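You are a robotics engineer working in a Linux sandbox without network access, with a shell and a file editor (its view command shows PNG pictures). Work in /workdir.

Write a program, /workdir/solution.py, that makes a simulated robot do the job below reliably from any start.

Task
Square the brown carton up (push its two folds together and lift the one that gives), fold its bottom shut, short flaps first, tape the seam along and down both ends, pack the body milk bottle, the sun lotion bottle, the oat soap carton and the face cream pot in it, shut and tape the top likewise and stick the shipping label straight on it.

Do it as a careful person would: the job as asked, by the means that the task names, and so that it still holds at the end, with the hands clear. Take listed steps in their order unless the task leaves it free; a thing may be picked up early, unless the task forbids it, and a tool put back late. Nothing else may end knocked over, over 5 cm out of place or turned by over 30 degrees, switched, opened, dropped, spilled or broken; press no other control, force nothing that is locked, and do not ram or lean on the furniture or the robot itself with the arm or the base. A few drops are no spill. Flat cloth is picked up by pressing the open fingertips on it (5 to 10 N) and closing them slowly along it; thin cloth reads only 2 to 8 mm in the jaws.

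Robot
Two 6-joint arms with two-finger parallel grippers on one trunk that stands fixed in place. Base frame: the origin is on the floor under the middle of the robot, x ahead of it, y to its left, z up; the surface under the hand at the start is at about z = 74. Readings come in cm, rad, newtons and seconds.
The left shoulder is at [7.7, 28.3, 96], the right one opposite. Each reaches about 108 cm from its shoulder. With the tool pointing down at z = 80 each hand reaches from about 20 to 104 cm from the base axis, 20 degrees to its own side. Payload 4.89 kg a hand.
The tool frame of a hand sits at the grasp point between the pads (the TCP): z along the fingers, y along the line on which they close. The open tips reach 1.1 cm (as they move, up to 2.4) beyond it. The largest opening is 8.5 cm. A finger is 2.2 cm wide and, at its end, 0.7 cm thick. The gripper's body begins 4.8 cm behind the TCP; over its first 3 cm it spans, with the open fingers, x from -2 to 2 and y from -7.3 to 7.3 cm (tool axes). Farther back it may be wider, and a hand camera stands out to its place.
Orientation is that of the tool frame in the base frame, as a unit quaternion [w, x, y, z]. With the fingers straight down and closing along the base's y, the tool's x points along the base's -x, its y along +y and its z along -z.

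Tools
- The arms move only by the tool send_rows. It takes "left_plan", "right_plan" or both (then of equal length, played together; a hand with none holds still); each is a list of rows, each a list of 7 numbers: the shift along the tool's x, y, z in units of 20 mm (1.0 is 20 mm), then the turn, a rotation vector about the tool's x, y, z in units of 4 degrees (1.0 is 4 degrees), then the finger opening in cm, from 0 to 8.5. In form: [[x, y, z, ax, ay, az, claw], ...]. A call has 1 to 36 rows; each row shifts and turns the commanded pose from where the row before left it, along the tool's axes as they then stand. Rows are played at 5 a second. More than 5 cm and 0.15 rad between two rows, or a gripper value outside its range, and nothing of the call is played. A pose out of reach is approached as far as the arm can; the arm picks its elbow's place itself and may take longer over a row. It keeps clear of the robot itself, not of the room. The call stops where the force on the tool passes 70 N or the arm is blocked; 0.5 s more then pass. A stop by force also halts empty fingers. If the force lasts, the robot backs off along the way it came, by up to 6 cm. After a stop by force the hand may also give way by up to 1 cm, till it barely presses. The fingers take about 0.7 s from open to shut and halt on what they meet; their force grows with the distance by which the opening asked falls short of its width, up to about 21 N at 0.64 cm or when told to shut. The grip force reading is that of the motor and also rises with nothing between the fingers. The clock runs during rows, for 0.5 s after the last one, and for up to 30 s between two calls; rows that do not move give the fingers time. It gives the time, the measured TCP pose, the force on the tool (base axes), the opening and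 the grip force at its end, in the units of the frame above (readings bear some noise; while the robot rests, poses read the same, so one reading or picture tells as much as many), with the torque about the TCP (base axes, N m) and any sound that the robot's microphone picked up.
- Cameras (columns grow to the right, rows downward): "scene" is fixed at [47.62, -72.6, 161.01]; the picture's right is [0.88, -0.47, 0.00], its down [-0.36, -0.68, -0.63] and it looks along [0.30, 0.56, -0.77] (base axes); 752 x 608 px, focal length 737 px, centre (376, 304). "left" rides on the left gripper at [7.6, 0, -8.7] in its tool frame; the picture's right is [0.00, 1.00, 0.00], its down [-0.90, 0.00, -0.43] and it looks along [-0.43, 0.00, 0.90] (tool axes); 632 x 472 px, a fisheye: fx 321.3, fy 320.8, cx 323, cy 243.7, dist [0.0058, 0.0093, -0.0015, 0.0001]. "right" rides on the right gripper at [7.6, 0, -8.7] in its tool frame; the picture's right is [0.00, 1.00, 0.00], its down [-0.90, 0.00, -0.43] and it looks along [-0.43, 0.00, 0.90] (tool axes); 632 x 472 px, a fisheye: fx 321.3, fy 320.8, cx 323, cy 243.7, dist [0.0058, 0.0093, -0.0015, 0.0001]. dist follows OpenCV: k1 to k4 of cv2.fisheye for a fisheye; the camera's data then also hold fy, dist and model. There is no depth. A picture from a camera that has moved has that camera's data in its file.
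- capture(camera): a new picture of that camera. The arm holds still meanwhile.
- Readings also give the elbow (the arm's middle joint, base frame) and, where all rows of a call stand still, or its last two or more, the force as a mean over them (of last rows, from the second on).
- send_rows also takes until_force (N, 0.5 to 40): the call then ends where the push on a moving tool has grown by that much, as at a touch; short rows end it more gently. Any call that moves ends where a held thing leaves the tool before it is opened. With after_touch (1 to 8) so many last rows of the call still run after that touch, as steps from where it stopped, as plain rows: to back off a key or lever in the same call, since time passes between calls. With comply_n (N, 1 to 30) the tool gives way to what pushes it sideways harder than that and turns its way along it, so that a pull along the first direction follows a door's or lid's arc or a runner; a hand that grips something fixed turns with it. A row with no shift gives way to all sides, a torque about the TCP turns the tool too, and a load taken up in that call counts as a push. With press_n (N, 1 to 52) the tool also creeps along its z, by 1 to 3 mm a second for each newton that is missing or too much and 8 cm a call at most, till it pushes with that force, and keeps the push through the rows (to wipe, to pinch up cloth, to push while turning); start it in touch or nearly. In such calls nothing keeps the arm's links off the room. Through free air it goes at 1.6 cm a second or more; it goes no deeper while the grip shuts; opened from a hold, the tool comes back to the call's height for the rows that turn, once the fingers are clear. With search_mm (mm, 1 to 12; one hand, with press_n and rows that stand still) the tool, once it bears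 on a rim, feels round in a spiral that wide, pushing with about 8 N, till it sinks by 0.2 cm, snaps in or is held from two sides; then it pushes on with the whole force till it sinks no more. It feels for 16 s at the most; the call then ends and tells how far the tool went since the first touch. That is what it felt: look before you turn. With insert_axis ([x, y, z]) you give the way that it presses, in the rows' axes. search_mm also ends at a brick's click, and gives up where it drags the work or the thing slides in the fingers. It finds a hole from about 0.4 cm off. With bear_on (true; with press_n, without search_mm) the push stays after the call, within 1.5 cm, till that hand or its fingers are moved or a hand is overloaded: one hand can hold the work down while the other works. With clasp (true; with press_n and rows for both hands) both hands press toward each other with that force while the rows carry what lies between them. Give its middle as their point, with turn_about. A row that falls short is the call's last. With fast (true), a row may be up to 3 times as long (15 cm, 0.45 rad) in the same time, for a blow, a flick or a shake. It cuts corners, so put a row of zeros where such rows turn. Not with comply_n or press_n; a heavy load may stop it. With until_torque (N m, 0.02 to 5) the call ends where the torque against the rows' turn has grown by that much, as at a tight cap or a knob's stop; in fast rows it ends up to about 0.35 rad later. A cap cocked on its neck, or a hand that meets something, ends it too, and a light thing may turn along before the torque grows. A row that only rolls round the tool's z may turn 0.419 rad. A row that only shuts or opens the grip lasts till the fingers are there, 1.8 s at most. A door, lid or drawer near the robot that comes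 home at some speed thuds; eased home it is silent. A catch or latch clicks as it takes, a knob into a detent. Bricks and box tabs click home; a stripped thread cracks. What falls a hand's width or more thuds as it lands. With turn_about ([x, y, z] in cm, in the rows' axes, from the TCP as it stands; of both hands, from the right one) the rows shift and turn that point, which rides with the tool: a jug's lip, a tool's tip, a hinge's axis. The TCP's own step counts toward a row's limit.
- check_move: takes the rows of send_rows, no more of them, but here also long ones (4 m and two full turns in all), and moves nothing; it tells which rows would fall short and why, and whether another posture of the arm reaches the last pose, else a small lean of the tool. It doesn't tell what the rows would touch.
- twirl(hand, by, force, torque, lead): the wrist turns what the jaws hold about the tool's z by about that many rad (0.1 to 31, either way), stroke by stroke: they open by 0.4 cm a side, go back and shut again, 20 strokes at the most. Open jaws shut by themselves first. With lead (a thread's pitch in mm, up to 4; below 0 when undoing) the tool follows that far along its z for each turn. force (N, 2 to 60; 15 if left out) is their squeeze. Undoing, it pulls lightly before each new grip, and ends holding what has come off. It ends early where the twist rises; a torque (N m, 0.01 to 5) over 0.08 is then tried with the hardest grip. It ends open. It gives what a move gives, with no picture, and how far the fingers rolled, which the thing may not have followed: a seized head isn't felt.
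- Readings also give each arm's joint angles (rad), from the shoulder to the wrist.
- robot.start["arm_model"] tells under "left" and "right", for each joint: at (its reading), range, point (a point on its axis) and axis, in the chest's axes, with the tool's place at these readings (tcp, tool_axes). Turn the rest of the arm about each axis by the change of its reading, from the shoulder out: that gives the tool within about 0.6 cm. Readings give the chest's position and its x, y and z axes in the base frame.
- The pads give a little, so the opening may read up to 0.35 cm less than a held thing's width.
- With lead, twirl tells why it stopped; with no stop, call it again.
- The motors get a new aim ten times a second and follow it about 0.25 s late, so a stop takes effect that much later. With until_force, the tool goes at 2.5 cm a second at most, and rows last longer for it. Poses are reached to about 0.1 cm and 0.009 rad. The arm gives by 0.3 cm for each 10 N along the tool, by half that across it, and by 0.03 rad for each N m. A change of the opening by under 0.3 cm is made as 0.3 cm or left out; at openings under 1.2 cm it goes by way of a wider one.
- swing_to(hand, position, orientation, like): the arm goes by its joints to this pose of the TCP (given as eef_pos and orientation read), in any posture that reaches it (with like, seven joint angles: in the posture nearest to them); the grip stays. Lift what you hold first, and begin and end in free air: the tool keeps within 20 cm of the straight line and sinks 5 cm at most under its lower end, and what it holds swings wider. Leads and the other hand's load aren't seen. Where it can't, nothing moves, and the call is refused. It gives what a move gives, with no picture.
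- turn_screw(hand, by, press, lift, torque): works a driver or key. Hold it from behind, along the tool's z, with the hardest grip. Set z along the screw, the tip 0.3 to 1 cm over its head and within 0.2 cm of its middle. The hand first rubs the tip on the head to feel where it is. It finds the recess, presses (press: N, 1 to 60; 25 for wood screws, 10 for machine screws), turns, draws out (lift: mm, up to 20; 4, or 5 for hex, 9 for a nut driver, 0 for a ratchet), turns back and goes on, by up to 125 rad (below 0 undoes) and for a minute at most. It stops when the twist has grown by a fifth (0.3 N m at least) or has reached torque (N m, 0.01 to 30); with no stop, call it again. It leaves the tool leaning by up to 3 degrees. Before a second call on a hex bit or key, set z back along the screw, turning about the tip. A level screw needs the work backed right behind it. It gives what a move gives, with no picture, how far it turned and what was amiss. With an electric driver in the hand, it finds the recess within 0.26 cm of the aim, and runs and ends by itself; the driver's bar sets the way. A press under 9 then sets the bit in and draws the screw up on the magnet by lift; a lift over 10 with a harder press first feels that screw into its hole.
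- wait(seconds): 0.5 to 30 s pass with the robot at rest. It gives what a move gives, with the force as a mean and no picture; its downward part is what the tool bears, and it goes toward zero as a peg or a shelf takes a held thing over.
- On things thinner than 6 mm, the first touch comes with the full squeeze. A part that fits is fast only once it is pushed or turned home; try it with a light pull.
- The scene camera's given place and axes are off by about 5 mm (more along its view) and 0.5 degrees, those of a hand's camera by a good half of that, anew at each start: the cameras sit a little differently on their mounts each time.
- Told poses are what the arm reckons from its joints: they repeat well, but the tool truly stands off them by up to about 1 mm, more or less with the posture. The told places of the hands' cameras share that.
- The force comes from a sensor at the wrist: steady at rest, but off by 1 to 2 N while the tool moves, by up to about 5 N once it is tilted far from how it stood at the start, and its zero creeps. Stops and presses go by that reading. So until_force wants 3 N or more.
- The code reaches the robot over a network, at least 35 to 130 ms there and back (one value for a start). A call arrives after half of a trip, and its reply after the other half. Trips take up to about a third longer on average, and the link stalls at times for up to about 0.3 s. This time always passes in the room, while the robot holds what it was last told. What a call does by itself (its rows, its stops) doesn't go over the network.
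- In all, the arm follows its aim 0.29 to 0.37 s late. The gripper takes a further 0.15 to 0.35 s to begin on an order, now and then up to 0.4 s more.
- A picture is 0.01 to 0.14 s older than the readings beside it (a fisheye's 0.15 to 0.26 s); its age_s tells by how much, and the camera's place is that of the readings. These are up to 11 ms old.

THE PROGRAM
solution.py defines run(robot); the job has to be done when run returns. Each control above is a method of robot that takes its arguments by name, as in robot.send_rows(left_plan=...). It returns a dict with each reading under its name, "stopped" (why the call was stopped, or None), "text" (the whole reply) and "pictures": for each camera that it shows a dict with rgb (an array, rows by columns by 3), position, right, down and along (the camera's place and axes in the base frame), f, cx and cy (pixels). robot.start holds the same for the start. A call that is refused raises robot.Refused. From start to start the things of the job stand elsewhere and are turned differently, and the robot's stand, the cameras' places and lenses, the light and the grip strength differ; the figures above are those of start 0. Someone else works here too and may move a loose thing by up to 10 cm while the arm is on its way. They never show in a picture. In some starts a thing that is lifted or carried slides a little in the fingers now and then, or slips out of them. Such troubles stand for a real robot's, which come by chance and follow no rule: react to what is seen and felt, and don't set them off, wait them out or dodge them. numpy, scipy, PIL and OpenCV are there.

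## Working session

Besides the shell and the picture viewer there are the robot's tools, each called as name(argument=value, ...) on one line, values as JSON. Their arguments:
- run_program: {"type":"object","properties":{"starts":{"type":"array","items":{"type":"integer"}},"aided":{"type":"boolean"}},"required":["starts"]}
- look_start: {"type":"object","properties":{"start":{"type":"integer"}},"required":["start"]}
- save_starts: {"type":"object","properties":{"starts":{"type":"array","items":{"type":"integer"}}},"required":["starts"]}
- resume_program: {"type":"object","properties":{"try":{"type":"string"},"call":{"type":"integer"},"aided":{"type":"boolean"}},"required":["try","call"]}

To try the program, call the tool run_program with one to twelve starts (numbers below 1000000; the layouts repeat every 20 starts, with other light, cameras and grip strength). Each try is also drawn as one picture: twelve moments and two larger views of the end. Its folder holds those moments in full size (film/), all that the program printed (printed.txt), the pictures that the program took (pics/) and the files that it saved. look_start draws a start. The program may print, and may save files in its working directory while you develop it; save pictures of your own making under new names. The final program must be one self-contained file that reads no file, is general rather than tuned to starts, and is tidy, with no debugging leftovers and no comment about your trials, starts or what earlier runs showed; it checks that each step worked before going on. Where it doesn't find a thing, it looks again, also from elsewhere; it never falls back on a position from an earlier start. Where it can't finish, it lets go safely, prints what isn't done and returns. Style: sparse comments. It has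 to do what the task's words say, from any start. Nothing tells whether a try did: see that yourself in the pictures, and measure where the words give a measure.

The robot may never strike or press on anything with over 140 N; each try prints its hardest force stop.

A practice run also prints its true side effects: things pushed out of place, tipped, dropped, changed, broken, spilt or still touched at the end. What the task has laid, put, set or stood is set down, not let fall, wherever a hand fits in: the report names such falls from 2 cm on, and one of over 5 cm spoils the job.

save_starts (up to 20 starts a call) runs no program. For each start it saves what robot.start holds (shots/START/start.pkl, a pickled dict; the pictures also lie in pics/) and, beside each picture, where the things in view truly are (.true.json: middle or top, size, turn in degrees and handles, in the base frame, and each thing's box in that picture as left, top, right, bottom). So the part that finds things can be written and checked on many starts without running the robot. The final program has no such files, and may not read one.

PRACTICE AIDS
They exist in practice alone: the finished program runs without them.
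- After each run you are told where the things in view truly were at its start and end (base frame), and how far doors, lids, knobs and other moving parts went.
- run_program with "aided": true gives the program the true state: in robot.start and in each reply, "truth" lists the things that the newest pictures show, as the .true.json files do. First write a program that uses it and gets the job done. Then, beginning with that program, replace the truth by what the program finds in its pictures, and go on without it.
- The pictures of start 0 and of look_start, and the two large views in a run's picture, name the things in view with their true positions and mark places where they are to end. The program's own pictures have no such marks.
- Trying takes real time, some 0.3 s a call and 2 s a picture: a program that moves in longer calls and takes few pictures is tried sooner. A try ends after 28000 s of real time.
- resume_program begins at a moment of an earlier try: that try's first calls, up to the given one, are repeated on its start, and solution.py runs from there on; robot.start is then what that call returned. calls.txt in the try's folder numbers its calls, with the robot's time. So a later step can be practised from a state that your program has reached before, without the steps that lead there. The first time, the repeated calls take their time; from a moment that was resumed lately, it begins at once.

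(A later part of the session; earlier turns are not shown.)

```bash
cd /workdir && cat src/b_see.py src/d_plan.py
```

```text
# ---- Seeing: silhouettes of known shapes are fitted to the colours in the hand cameras' pictures.

COLOURS = {
    "table": [(0.0, 0.0), (0.02, -0.17)],
    "white": [(-0.04, 0.11), (-0.025, 0.07)],
    "card": [(0.16, -0.19), (0.25, -0.35)],
    "tape": [(0.39, -0.75)],
    "yellow": [(0.11, -0.65), (0.14, -0.95)],
    "green": [(-0.23, -0.2)],
    "blue": [(-0.4, 0.59)],
    "orange": [(0.47, -0.52), (0.42, -0.25)],
    "red": [(0.9, 0.0)],
}


def likeness(tone, names):
    """From 1 where the colour is one of the named to -1 where it is another; 0 where it is too dark to tell."""
    def distance(named):
        return np.min([np.hypot(tone[..., 1] - a, 0.6 * (tone[..., 2] - b)) for name, shades in COLOURS.items()
                       for a, b in shades if (name in names.split()) == named], axis=0)

    light, red, blue = np.moveaxis(tone, -1, 0)
    dark = np.clip((-0.75 + 0.35 * (blue > 0.05) - light) * 5, 0, 1) * (abs(red + 0.06) < 0.18) + (light < -2.0)
    return (np.tanh((distance(False) - distance(True)) * 20) * (1 - np.minimum(dark, 1))).astype(np.float32)


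class View:
    """A hand camera's picture, as log brightness, redness and blueness against the table's colour."""

    def __init__(self, picture, shift=0.0, white=None):
        self.lens = picture
        self.eye = np.array(picture["position"], float) + shift
        self.axes = np.column_stack([picture[k] for k in ("right", "down", "along")])
        r, g, b = np.log(cv2.GaussianBlur(picture["rgb"].astype(np.float32), (0, 0), 0.7) + 2).transpose(2, 0, 1)
        tone = np.dstack([g, r - g, b - g])
        if white is None:
            pale = tone[(g > np.percentile(g, 60)) & (abs(r - g - 0.07) < 0.2) & (abs(b - g + 0.22) < 0.25)]
            white = np.median(pale, axis=0)
            for _ in range(6):
                white = np.median(pale[np.abs(pale - white)[:, 1:].max(axis=1) < 0.05], axis=0)
        self.white = white
        self.tone = tone - white

    def pixels(self, points):
        x, y, z = np.moveaxis((points - self.eye) @ self.axes, -1, 0)
        r = np.hypot(x, y) + 1e-9
        angle = np.arctan2(r, z)
        scale = angle * np.polyval([*self.lens["dist"][::-1], 1.0], angle ** 2) / r
        return np.stack([self.lens["cx"] + self.lens["f"] * x * scale,
                         self.lens["cy"] + self.lens["fy"] * y * scale], -1).astype(np.float32)

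    def at(self, points):
        """Colours at a grid of points in space; black outside the picture."""
        return cv2.remap(self.tone, self.pixels(points), None, cv2.INTER_LINEAR, borderValue=(-4, 0, 0))


class Patch:
    """A square window round a point, facing the camera unless told otherwise, scored by colour."""

    def __init__(self, view, centre, half, colours, cells=180, facing=None):
        self.eye, self.centre, self.half, self.fine = view.eye, centre, half, cells / (2 * half)
        self.axes = frame(centre - view.eye if facing is None else -facing, view.axes[:, 0])
        steps = np.arange(cells) / self.fine - half
        self.grid = centre + np.dstack(np.meshgrid(steps, steps)) @ self.axes[:, :2].T
        self.score = likeness(view.at(self.grid), colours)

    def silhouette(self, solids):
        mask = np.zeros(self.score.shape, np.uint8)
        middle = (self.centre - self.eye) @ self.axes
        for points in solids:
            rays = (points - self.eye) @ self.axes
            flat = rays[:, :2] * middle[2] / np.maximum(rays[:, 2:], 1.0) - middle[:2] + self.half
            cv2.fillConvexPoly(mask, cv2.convexHull((flat * self.fine * 16).round().astype(np.int32)), 1, shift=4)
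        return mask

    def blobs(self, size):
        """Middles of the matching blobs of about that width, the best first."""
        found = np.maximum(self.score, 0)
        near, round_it = (cv2.GaussianBlur(found, (0, 0), size * self.fine * k) for k in (0.3, 0.8))
        standing_out = near - 0.8 * round_it
        peaks = (standing_out == ndimage.maximum_filter(standing_out, int(size * self.fine))) & (standing_out > 0.1)
        return self.grid[peaks][np.argsort(-standing_out[peaks])]


def best_of(value, start, steps):
    """The nearest maximum of a function."""
    x = np.array(start, float)
    for scale in (1.0, 0.4):
        x = optimize.minimize(lambda p: -value(p), x, method="Nelder-Mead", options=dict(
            initial_simplex=np.vstack([x, x + np.diag(steps) * scale]), xatol=0.02, fatol=1e9, maxfev=70 * len(x))).x
    return x


def fit(patches, solids, starts, steps, doubt=lambda values: 0.0):
    """Values for which the solids' silhouettes cover the colours best, and the share of them that agrees."""
    def value(values):
        shape = solids(values)
        return sum(cv2.sumElems(p.score * p.silhouette(shape))[0] / p.fine ** 2 for p in patches) - doubt(values)

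    values = best_of(value, max(starts, key=value), steps)
    right = wrong = unseen = 0
    for patch in patches:
        inside = patch.silhouette(solids(values)) > 0
        ring = (ndimage.distance_transform_edt(~inside) < 0.2 * math.sqrt(inside.sum())) & ~inside
        right += (patch.score[inside] > 0.3).sum()
        wrong += (patch.score[inside] < -0.3).sum() + (patch.score[ring] > 0.3).sum()
        unseen += (abs(patch.score[inside]) <= 0.3).sum()
    return values, right / max(right + wrong + 0.3 * unseen, 1)


def mount_error(view, position, axes):
    """How far a hand camera sits from its told place (tool axes), by the outline of the open fingertips."""
    outline = [((1.1, 4.9, 1.12), (1.1, 4.3, 1.12), Z), ((1.0, 4.25, 1.12), (-1.0, 4.25, 1.12), -Y),
               ((-1.1, 4.25, 1.0), (-1.1, 4.25, -1.5), -Y)]
    sides = [np.vstack([(np.linspace(a, b, 12) + out * gap) * (1, s, 1) for a, b, out in outline for s in (1, -1)])
             for gap in (0.08, -0.08)]

    def contrast(shifts):
        outer, inner = (view.at((side - shifts[:, None]) @ axes.T + position)[..., 0] for side in sides)
        return np.tanh(outer - inner).sum(axis=1)

    tried = np.array(list(itertools.product(np.linspace(-0.8, 0.8, 21), repeat=3)))
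    return best_of(lambda shift: contrast(shift[None])[0], tried[contrast(tried).argmax()], [0.06] * 3) - 0.24 * Z


def block(xs, ys, zs):
    return np.array(list(itertools.product(xs, ys, zs)), float)


def drum(radius, zs, x=0.0, y=0.0):
    return np.array([(x + radius * cosd(a), y + radius * sind(a), z) for a in range(0, 360, 15) for z in zs])


def sheet(xs, ys, z):
    """A grid of points on a level rectangle."""
    return block(np.linspace(*xs, 12), np.linspace(*ys, 12), [z]).reshape(12, 12, 3)


# The dark marks tell a thing's two ends apart. A bottle's pose is that of its body, the gun's that of its hub.
Thing = collections.namedtuple("Thing", "looks solids width marks", defaults=[None])
BOTTLE = np.vstack([block((-4.3, 4.3), (-2.3, 2.3), (1.3, 2.1)), block((-4.5, 4.5), (-1.4, 1.4), (0.4, 3.0))])
CAP = sheet((5.0, 6.2), (-0.6, 0.6), 2.2)
SLOTS = np.vstack([sheet((-4.0, -3.0), (6 * side, 12 * side), 0.8) for side in (1, -1)])
THINGS = {
    "flat carton": Thing(["card"], [block((-18.5, 18.5), (-12.65, 12.65), (0, 0.8))], 25.3, SLOTS),
    "tray": Thing(["yellow green blue orange white"], [block((-14.5, 14.5), (-9.5, 9.5), (0, 1.8))], 19),
    "tape gun": Thing(["red"], [drum(3.7, [5.4]), block((-18.75, -6.3), (-3.55, -1.35), (1.3, 4.5))], 7.4),
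    "label": Thing(["white"], [block((-5.7, 5.7), (-3.8, 3.8), [7.5])], 7.6, sheet((-4.6, -2.6), (-2, 2), 7.5)),
    "body milk bottle": Thing(["white table", "white"], [BOTTLE], 4.6, CAP),
    "sun lotion bottle": Thing(["orange tape red"], [BOTTLE], 4.6, CAP),
    "oat soap carton": Thing(["green"], [block((-4, 4), (-2.75, 2.75), (0.4, 3.4))], 5.5),
    "face cream pot": Thing(["blue"], [drum(2.7, (3.2, 4.4))], 5.4),
}


def locate(views, name, centre, half, depth=math.inf):
    """Pose of a thing that lies round the centre, or None. Depth narrows the search along x."""
    thing = THINGS[name]
    height, reach = thing.solids[0][:, 2].max(), np.hypot(*np.vstack(thing.solids)[:, :2].T).max()
    best, best_share = None, 0.55
    for view, colours in itertools.product(views, thing.looks):
        seeds = Patch(view, spot(centre, height), half, colours, facing=Z).blobs(thing.width)
        for seed in seeds[abs(seeds[:, 0] - centre[0]) < depth][:4]:
            pose, share = fit([Patch(v, seed, 1.3 * reach + 2, colours) for v in views],
                              lambda pose: [placed(points, pose) for points in thing.solids],
                              [(seed[0], seed[1], yaw) for yaw in range(-180, 180, 10)],
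                              (thing.width / 8, thing.width / 8, 6))
            if share > best_share:
                best, best_share = pose, share
    if best is not None and thing.marks is not None:
        best = min((best, best + 180 * Z),
                   key=lambda pose: max(view.at(placed(thing.marks, pose))[..., 0].mean() for view in views))
    globals()["SHARE"] = best_share  # DEV
    return None if best is None else vec(best[0], best[1], wrap(best[2]))


def table_edge(views):
    """How far ahead the table begins."""
    xs = np.arange(30.0, 70.0, 0.25)
    steps = 0.0
    for view in views:
        tone = view.at(block(xs, np.arange(-20.0, 21.0), [TABLE]).reshape(len(xs), -1, 3))
        floor = (abs(tone[..., 1] - 0.02) < 0.07) & (tone[..., 2] < -0.09) & (tone[..., 0] > -2.0)
        table = (abs(tone[..., 1]) < 0.07) & (tone[..., 2] > -0.09) & (tone[..., 0] > -0.7)
        steps = steps + np.cumsum((floor * 1.0 - table).mean(axis=1))
    return float(xs[np.argmax(steps)])


# The carton's own axes are x along its seam and z up. Its flaps' angles count from upright, inward.
HALF_LENGTH, HALF_WIDTH, WALL, FLAP, CARD = 11.35, 7.85, 10.1, 7.6, 0.35
GUN_ROLL = (-10.55, 5.9)


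def tube(shear):
    """The squared carton as it lies on its side."""
    height = 2 * CARD + math.sqrt(max(15 ** 2 - shear ** 2, 0))
    foot = block((-HALF_LENGTH, HALF_LENGTH), (-FLAP - WALL / 2, FLAP + WALL / 2), [0])
    return [np.vstack([foot - X * shear / 2, foot + vec(shear / 2, 0, height)])]


def on_end():
    return [block((-WALL / 2 - 0.2, WALL / 2 + FLAP), (-HALF_WIDTH, HALF_WIDTH), (0, 2 * HALF_LENGTH))]


def standing(rim, *angles):
    solids = [block((-HALF_LENGTH, HALF_LENGTH), (-HALF_WIDTH, HALF_WIDTH), (0, rim))]
    flaps = [(out, HALF_LENGTH, 7.1, rim - 0.3) for out in (X, -X)] + [(out, HALF_WIDTH, 11, rim) for out in (Y, -Y)]
    for (out, half, width, height), angle in zip(flaps, angles):
        hinge, along = out * (half - CARD / 2) + Z * height, (X + Y - abs(out)) * width
        tip = hinge + FLAP * (Z * cosd(angle) - out * sind(angle))
        solids.append(np.array([hinge + along, hinge - along, tip + along, tip - along]))
    return solids


def share_of(views, points, colours):
    """How much of a grid of points has these colours, in the view that shows most of it."""
    return max(float((likeness(view.at(points), colours) > 0.3).mean()) for view in views)


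# ---- Making room: the flat carton is slid to where both hands fit at its folds.

def room_round(tray, gun, far):
    """A function that tells how far points are from the tray, the gun and a line across the table."""
    blocked = np.zeros((280, 400), np.uint8)
    for points in (placed(THINGS["tray"].solids[0], tray), placed(THINGS["tape gun"].solids[1], gun),
                   placed(np.vstack([drum(5.4, [0]), drum(1.5, [0], -GUN_ROLL[0], -GUN_ROLL[1])]), gun)):
        cv2.fillConvexPoly(blocked, cv2.convexHull((2 * points[:, 1::-1] + (200, 0)).round().astype(np.int32)), 1)
    blocked[round(2 * far):] = 1
    distance = (ndimage.distance_transform_edt(1 - blocked) - ndimage.distance_transform_edt(blocked)) / 2
    return lambda xs, ys: distance[np.clip(np.rint(2 * xs), 0, 279).astype(int),
                                   np.clip(np.rint(2 * ys) + 200, 0, 399).astype(int)]


def outline(xs, ys):
    corners = block(xs, ys, [0])[[0, 1, 3, 2]]
    return np.vstack([np.linspace(a, b, math.ceil(norm(b - a) / 2), endpoint=False)
                      for a, b in zip(corners, np.roll(corners, 1, axis=0))])


def slide_route(flat, room, edge):
    """The cheapest way to a pose in which the carton can be squared; empty if it lies well already."""
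    yaw = wrap(flat[2] + 90) - 90
    spans = (np.arange(-32, 17), np.arange(-18, 19),
             5 * np.arange(round(min(0, -90 - yaw) / 5) - 4, round(max(0, -90 - yaw) / 5) + 5))
    poses = np.stack(np.meshgrid(*spans, indexing="ij"), -1) + vec(flat[0], flat[1], yaw)
    xs, ys, yaws = np.moveaxis(poses, -1, 0)
    start = tuple(int(np.argmin(abs(span))) for span in spans)

    def clearance(points):
        turned = [points @ turn(Z, angle).T for angle in yaws[0, 0]]
        return np.dstack([room(xs[..., :1] + p[:, 0], ys[..., :1] + p[:, 1]).min(axis=2) for p in turned])

    body = clearance(outline((-18.5, 18.5), (-12.65, 12.65)))
    hands = clearance(np.vstack([outline((-22.2, -18.5), (-3.7, 3.7)), outline((18.5, 25), (-2.2, 2.2))]))
    nearest = max(53, edge + 10)

    def unfit(spare):
        lacks = (20 * (spare - hands), 10 * (spare - body), 10 * (nearest + spare - xs),
                 4 * (xs + spare - min(edge + 27, 76)), 3 * (abs(yaws + 90) + 5 * spare - 15))
        return sum(np.maximum(lack, 0) for lack in lacks)

    toll = 1 + 4 * np.maximum(2 - body, 0) ** 2 + 20 * np.maximum(nearest - 3 - xs, 0)
    nodes = np.arange(toll.size).reshape(toll.shape)
    links = []
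    for way in list(itertools.product((-1, 0, 1), repeat=3))[:13]:
        a, b = (tuple(slice(max(0, s * w), n + min(0, s * w)) for w, n in zip(way, toll.shape)) for s in (1, -1))
        links.append([part.ravel() for part in ((toll[a] + toll[b]) * norm(vec(*way) * (1, 1, 1.5)) / 8,
                                                nodes[a], nodes[b])])
    costs, rows, columns = (np.concatenate(part) for part in zip(*links))
    cost, before = csgraph.dijkstra(sparse.csr_matrix((costs, (rows, columns)), shape=(toll.size,) * 2),
                                    directed=False, indices=nodes[start], return_predecessors=True)
    route = [int(np.argmin(cost + unfit(1.2).ravel()))]
    if unfit(0.0)[start] <= unfit(0.0).flat[route[0]] + 3:
        return []
    while before[route[-1]] >= 0:
        route.append(before[route[-1]])
    return list(poses.reshape(-1, 3)[route[::-1]])
```

```bash
cd /workdir && sed -n 1,330p src/e_job.py
```

```text
# ---- The job.

SEAM_BEARING = 160.0
HIGH_RIM, LOW_RIM = WALL + FLAP, WALL + 0.2
GUN_GRIP = vec(-20.3, 3.45, 0.0)
ROLLER_PUSH = 7.0
# Width, height of the fingertips over the thing's foot, and where in the carton that foot goes.
GOODS = {
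    "body milk bottle": (4.6, 0.7, (3.6, -1.2, 0.5)),
    "sun lotion bottle": (4.6, 0.7, (-3.6, -1.2, 0.5)),
    "oat soap carton": (5.5, 0.7, (0.0, -2.15, 0.4)),
    "face cream pot": (5.4, 1.5, (0.0, -2.15, 3.4)),
}


def clasping(centre, across, half, sweep):
    """Both hands with their fingertips on opposite walls, swung about the line between them."""
    return [tips_at(centre + out * half, turn(across, sweep) @ leaning(out, 30), 5.0, x=-1.1)
            for out in (across, -across)]


def gun_in_hand(sag):
    """Tool axes in the gun's axes: from the handle to the roller, toward the roll, and along the roller."""
    return turn(Y, -30 - sag) @ down()


class Job:
    """The steps of the job. Each begins with a look, so that it can be tried again.

    The standing carton has its middle at c, its seam along d (toward the robot) and n across it (to the left).
    """

    def __init__(self, robot):
        self.arms = Arms(robot)
        self.seen, self.taken_from = {}, {}
        self.edge = self.far = self.place = self.pose = self.last_look = None
        self.rim, self.flaps = HIGH_RIM, np.zeros(4)

    def steps(self):
        packing = [(f"pack the {name}", functools.partial(self.pack, name)) for name in GOODS]
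        return [("find the things", self.survey), ("square the carton up", self.square),
                ("stand it bottom up", self.stand_up), ("turn it to the hands", self.turn_round),
                ("fold the bottom's short flaps", self.fold_short_flaps),
                ("fold the bottom's long flaps", self.fold_long_flaps), ("tape the bottom", self.tape),
                ("tip the carton on its end", self.tip_on_end), ("set it upright", self.set_upright),
                ("spread the top flaps", self.spread), *packing,
                ("fold the top's short flaps", self.fold_short_flaps),
                ("fold the top's long flaps", self.fold_long_flaps), ("tape the top", self.tape),
                ("stick the label on", self.label), ("take the hands away", self.overview)]

    def attempt(self, step):
        for tries_left in reversed(range(4)):
            try:
                return step()
            except (Failed, self.arms.robot.Refused) as trouble:
                self.let_go()
                if not tries_left:
                    raise Failed(trouble) from trouble
                print(f"Trying again: {trouble}")

    def let_go(self):
        """Frees and lifts both hands, and puts back what they hold."""
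        arms = self.arms
        for hand in HANDS:
            with contextlib.suppress(Failed, arms.robot.Refused):
                position, axes, gap = arms.aim[hand]
                if hand not in arms.holding:
                    arms.grip(hand, min(WIDE, float(arms.read(hand, "finger_gap")) + 1.5))
                    position = position - 2 * axes[:, 2]
                arms.one(hand, (position, None, None),
                         (vec(*position[:2], max(position[2] + 8 * (hand in arms.holding), TABLE + 32)), None, None))
        for hand in list(arms.holding):
            with contextlib.suppress(Failed, arms.robot.Refused):
                self.put_back(hand)

    def put_back(self, hand):
        pose = self.taken_from[hand]
        self.arms.travel(self.rim + 13, **{hand: shifted(pose, 5 * Z)})
        self.arms.one(hand, shifted(pose, -0.2 * Z), step=0.5, until_force=8)
        self.arms.release(hand, pose[2])
        self.arms.one(hand, shifted(pose, 10 * Z))

    # Looking

    def overview(self, ahead=0.0, aside=22.0):
        x = max(self.edge, 42) + 26 + ahead
        self.arms.travel(34, **{hand: (vec(min(x, 72), y, TABLE + 44), leaning(-X, max(x - 72, 0) - 8), WIDE)
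                                for hand, y in zip(HANDS, (aside, -aside))})
        return self.arms.look(*HANDS)

    def search(self, *names):
        """Looks for things from high over the table, from one place after another."""
        missing = list(names)
        for ahead, aside in ((0, 22), (-10, 38), (4, 13)):
            views = self.overview(ahead, aside)
            for name in list(missing):
                pose = locate(views, name, vec(self.edge + 21, 0), 70, depth=23)
                if pose is not None:
                    self.seen[name] = pose
                    missing.remove(name)
            if not missing:
                return
        raise Failed(f"I can't find the {missing[0]}")

    def find(self, name, hand, axes, offset=(0, 0, 0)):
        """Looks at a thing from above its last known place; searches the table if it has gone from there."""
        for _ in range(2):
            self.arms.travel(self.rim + 13, **{hand: (placed(offset, self.seen[name]) + 27 * Z, axes, WIDE)})
            pose = locate(self.arms.look(hand), name, self.seen[name], 17)
            if pose is not None:
                self.seen[name] = pose
                return pose
            self.search(name)
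        raise Failed(f"I can't see the {name} from above")

    def axes(self):
        d = heading(self.pose[2])
        return spot(self.pose), d, np.cross(d, Z)

    def see_carton(self, shape, form=(), spread=(), top=25.0):
        """Fits the carton's pose and the values of its form to pictures from both sides."""
        form, spread = np.array(form, float), np.array(spread, float)
        for higher in (0, 8):
            c, d, n = self.axes()
            across = max(d, n, key=lambda v: v[1])
            self.arms.travel(top + 8, **{hand: (c + 11 * out + (top + 19 + higher) * Z, leaning(out, 22), WIDE)
                                         for hand, out in zip(HANDS, (across, -across))})
            views = self.arms.look(*HANDS)
            patches = [Patch(view, c + top / 2 * Z, 28, "card tape", 240) for view in views]
            for patch in patches:
                patch.score[ndimage.binary_fill_holes(patch.score > 0.3)] = 1
            starts = [np.append(self.pose + way, form)
                      for way in itertools.product(range(-9, 10, 3), range(-9, 10, 3), (-16, 0, 16))]
            for _ in range(2):
                values, share = fit(patches, lambda v: [placed(points, v) for points in shape(*v[3:])], starts,
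                                    np.append((1, 1, 4), spread / 2),
                                    lambda v: 2 * np.log1p(((v[3:] - form) / spread) ** 2).sum())
                starts = [values + np.append((0, 0, 0), spread * way)
                          for way in itertools.product((0, -3, 3), repeat=len(form))]
            if share > 0.8:
                self.pose = values[:3]
                return values[3:]
        raise Failed("the carton doesn't stand as it should")

    def see_flaps(self):
        """Looks at the standing carton, unless that is what the arms have just done."""
        if self.arms.state is not self.last_look:
            top = self.rim + FLAP * max(cosd(angle) for angle in self.flaps)
            self.flaps = self.see_carton(functools.partial(standing, self.rim), self.flaps, [12] * 4, top)
            self.last_look = self.arms.state
        return self.axes()

    def survey(self):
        self.edge = table_edge(self.arms.calibrate())
        self.search("flat carton", "tray", "tape gun", "label")
        self.far = max(self.edge + 42, placed(THINGS["flat carton"].solids[0], self.seen["flat carton"])[:, 0].max() + 1)

    # Setting the carton up

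    def slide(self, route):
        """Presses two fingertips on the flat carton and takes it along the route."""
        middle = (route[0][2] + route[-1][2]) / 2
        way = heading(90 - middle)
        way = way / max(abs(way[0]) / 16, abs(way[1]) / 10.2)

        def hands(pose, height):
            return [tips_at(placed(side * way, pose) + height * Z, down(pose[2] - middle), 0.0) for side in (1, -1)]

        self.arms.travel(12, **dict(zip(HANDS, hands(route[0], 4))))
        self.arms.both(hands(route[0], 0), step=0.8)
        expect(all(self.arms.force(hand)[2] > 5 for hand in HANDS), "a fingertip missed the carton")
        self.arms.both(*(hands(pose, 0) for pose in route[2:-1:2] + route[-1:]), step=0.7)
        self.arms.both(hands(route[-1], 4), step=1.0)

    def make_room(self):
        for _ in range(8):
            room = room_round(self.seen["tray"], self.seen["tape gun"], self.far)
            route = slide_route(self.seen["flat carton"], room, self.edge)
            if not route:
                return
            self.slide(list(itertools.takewhile(lambda pose: abs(pose[2] - route[0][2]) < 47, route)))
            self.search("flat carton", "tray", "tape gun")
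        raise Failed("the flat carton won't slide to where the hands fit")

    def square(self):
        """The left hand pushes one fold along the table while the right hand lifts the other."""
        arms = self.arms
        self.search("flat carton", "tray", "tape gun")
        self.make_room()
        flat = self.seen["flat carton"]
        aligned = turn(Z, flat[2] + 90)

        def hands(angle, squeeze=0.0, press=0.0):
            fold = 18.5 - 11 * (1 - cosd(min(angle, 90))) + 0.12 * max(0, angle - 108)
            lean = np.clip((angle - 50) * 0.75, 4, 44)
            height = 0.12 + 2.2 * sind(lean)
            face = (CARD - (max(height, CARD * (1 + cosd(angle))) - CARD) * cosd(angle)) / sind(angle)
            left = tips_at(vec(0, fold + face - squeeze, height), leaning(Y, lean), 5.0, x=-1.1)
            right = tips_at(vec(0, fold - 22 - 15 * cosd(angle) + squeeze, 0.25 + 15 * sind(angle) - press),
                            turn(X, np.interp(angle, [20, 100], [22, 6])) @ down(), 5.0, y=-2.5)
            return [(spot(flat) + aligned @ position, aligned @ axes, gap) for position, axes, gap in (left, right)]

        beside = hands(2, -1.0)
        arms.travel(14, **{hand: shifted(pose, 6 * Z) for hand, pose in zip(HANDS, beside)})
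        expect(arms.both(beside, step=0.5, until_force=12), "there is no room beside the folds")
        arms.both(hands(2, 1.2), step=0.5)
        expect(all(norm(arms.force(hand)[:2]) > 15 for hand in HANDS), "the folds aren't between the hands")
        arms.both(hands(5, 1.2), hands(10, 1.1), step=0.4)
        arms.both(hands(15, 0.9), hands(20, 0.6), hands(35, 0.3), step=0.7)
        if not arms.both(*(hands(angle, 0.2, 0.1) for angle in range(40, 71, 10)), step=0.5, until_force=22):
            arms.both(hands(40), hands(20), hands(2), beside, step=1.0)
            raise Failed("the carton doesn't open")
        arms.both(*(hands(angle, 0.1, 0.2) for angle in (80, 90, 100)), hands(108, 0, 0.3), step=1.0)

        # Bent past square, the card springs back to square.
        position, axes, _ = hands(108)[0]
        out = aligned @ Y
        arms.one("left", (position - 6 * axes[:, 2] + 2 * out, None, None), (position + 14 * (out + Z), None, None))
        arms.one("right", *(hands(angle, 0, 0.15)[1] for angle in (114, 120, 126, 131, 135)), step=0.8)
        arms.wait(3)
        arms.one("right", *(hands(angle, 0, -0.3)[1] for angle in range(130, 79, -10)), hands(80, -1, -4)[1], step=1.2)
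        self.pose = vec(*(spot(flat) + out)[:2], bearing(out))
        expect(abs(self.see_carton(tube, [0], [4], 16)[0]) < 4, "the carton sprang back")

    def tip(self, start, across, end, across_end, half, sweep, height):
        """Clasps the carton at a point, lifts that to the height, turns it a quarter over and sets it down."""
        arms = self.arms
        beside = clasping(start, across, half + 2.5, sweep)
        arms.travel(29, **{hand: shifted(pose, 3 * Z) for hand, pose in zip(HANDS, beside)})
        arms.both(beside)
        free = [arms.force(hand) for hand in HANDS]
        arms.both(clasping(start, across, half - 0.45, sweep), step=0.6)
        if min(norm(arms.force(hand) - tare) for hand, tare in zip(HANDS, free)) < 7:
            arms.both(beside)
            raise Failed("the carton isn't between the hands")
        arms.both(*(clasping(vec(*(start + (end - start) * t)[:2], TABLE + height),
                             unit(across + (across_end - across) * t), half - 0.45, sweep + 90 * t)
                    for t in np.linspace(0, 1, 7)), clasping(end + Z, across_end, half - 0.45, sweep + 90), step=1.4)
        arms.both(clasping(end, across_end, half - 0.45, sweep + 90), step=0.5)
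        arms.both(clasping(end, across_end, half + 2.5, sweep + 90), step=0.8)
        arms.both(clasping(end + 6 * Z, across_end, half + 5, sweep + 70),
                  clasping(vec(*end[:2], TABLE + 28), across_end, half + 5, 0))

    def stand_up(self):
        room = room_round(self.seen["tray"], self.seen["tape gun"], 139)
        x = max(59, self.edge + 12)
        self.place = vec(x, max(range(-15, 26), key=lambda y: min(room(x, y), 17.5) - 0.1 * abs(y)))
        self.see_carton(tube, [0], [4], 16)
        c, d, _ = self.axes()
        self.tip(c + HALF_WIDTH * Z, d, spot(self.place, FLAP + WALL / 2), Y, HALF_LENGTH, -45, 16.7)
        self.pose = vec(*self.place, 90)

    def turn_round(self):
        """Takes the standing carton by its short flaps and turns its seam to where both arms reach well."""
        def hands(pose, height, gap):
            return [(placed(vec(side * 11.2, 0, height), pose), down(pose[2] - 90), gap) for side in (1, -1)]

        goal, held = vec(*self.place, SEAM_BEARING), self.rim + 5.8
        for _ in range(4):
            self.see_flaps()
            if abs(goal[2] - self.pose[2]) < 7 and norm((goal - self.pose)[:2]) < 2.5:
                return
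            self.arms.travel(held + 8, **dict(zip(HANDS, hands(self.pose, held + 6, 5.0))))
            expect(self.arms.both(hands(self.pose, held, 5.0), step=0.5, until_force=8), "a flap is in the way")
            self.arms.both(hands(self.pose, held, 0.0), hands(self.pose, held, 0.0))
            self.arms.both(*(hands(pose, held + 1, 0.0) for pose in np.linspace(self.pose, goal, 8)),
                           hands(goal, held, 0.0), step=1.2)
            self.arms.both(hands(goal, held, 5.0), hands(goal, held, 5.0))
            self.arms.both(hands(goal, held + 8, 5.0))
            self.pose = goal.copy()
        raise Failed("the carton won't turn")

    def tip_on_end(self):
        c, _, n = self.see_flaps()
        goal = vec(*self.place, SEAM_BEARING) + 2 * X
        self.tip(c + (FLAP + WALL / 2) * Z, n, spot(goal, HALF_LENGTH), heading(goal[2] - 90), HALF_WIDTH, -60, 17.7)
        self.pose = goal

    def set_upright(self):
        self.see_carton(on_end, top=2 * HALF_LENGTH)
        c, d, n = self.axes()
        goal = vec(*self.place, SEAM_BEARING) + 2 * X
        self.tip(c + d + HALF_LENGTH * Z, n, spot(goal, 6.4), heading(goal[2] - 90), HALF_WIDTH, -60, 15.9)
        self.pose, self.rim, self.flaps = goal, LOW_RIM, np.zeros(4)

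    # Folding

    def on_flaps(self, short, angle, radius, lean, off=0.0, inside=False):
        """Both hands with their fingertips on a pair of flaps that stand at this angle."""
        c, d, n = self.axes()
        way, half, height, gap = (d, HALF_LENGTH, self.rim - 0.4, 0.0) if short else (n, HALF_WIDTH, self.rim, 5.0)
        poses = []
        for out in (way, -way):
            normal = (out * cosd(angle) + Z * sind(angle)) * (-1 if inside else 1)
            point = c + out * (half - CARD / 2) + height * Z + radius * (Z * cosd(angle) - out * sind(angle))
            poses.append(touching(point + normal * (CARD / 2 + off), normal, leaning(out, lean), gap))
        return poses

    def fold_in_turn(self, short, path, lean):
        """Each hand folds its flap while the other braces the wall, or the carton would slide; then both do."""
        arms = self.arms
        ready, beside, brace = (self.on_flaps(short, 0, radius, lean, off)
                                for radius, off in ((3, 1.2), (-0.8, 1.2), (-1, 0)))
        for own, other in ((1, 0), (0, 1)):
            arms.one(HANDS[other], ready[other], beside[other], brace[other], step=1.0)
            folded = arms.one(HANDS[own], *(poses[own] for poses in path), step=0.5, until_force=20)
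            arms.one(HANDS[own], *(poses[own] for poses in path[-2::-1] if folded), ready[own], step=1.2)
            arms.one(HANDS[other], beside[other], ready[other], step=1.0)
            expect(folded, "a flap catches")
        arms.both(*path, step=1.0)

    def fold_short_flaps(self):
        """Creased well past level, they stay down under the long flaps."""
        arms = self.arms
        self.see_flaps()

        def at(angle, off=0.0):
            return self.on_flaps(True, angle, 4.6, 8, off)

        arms.travel(self.rim + 13, **dict(zip(HANDS, self.on_flaps(True, 0, 9.5, 0, 2.5))))
        expect(arms.both(self.on_flaps(True, 0, 4.6, 4, 2.5), step=0.5, until_force=8), "a short flap is in the way")
        self.fold_in_turn(True, [at(angle) for angle in range(0, 91, 15)], 9)
        self.flaps[:2] = 60
        arms.both(at(110), at(130), at(153 if self.rim > LOW_RIM else 150), step=0.5, until_force=14)
        arms.wait(16)
        arms.both(at(110), at(85, 3), step=1.2)
        arms.both(at(85, 11))
        self.flaps[:2] = 88
```

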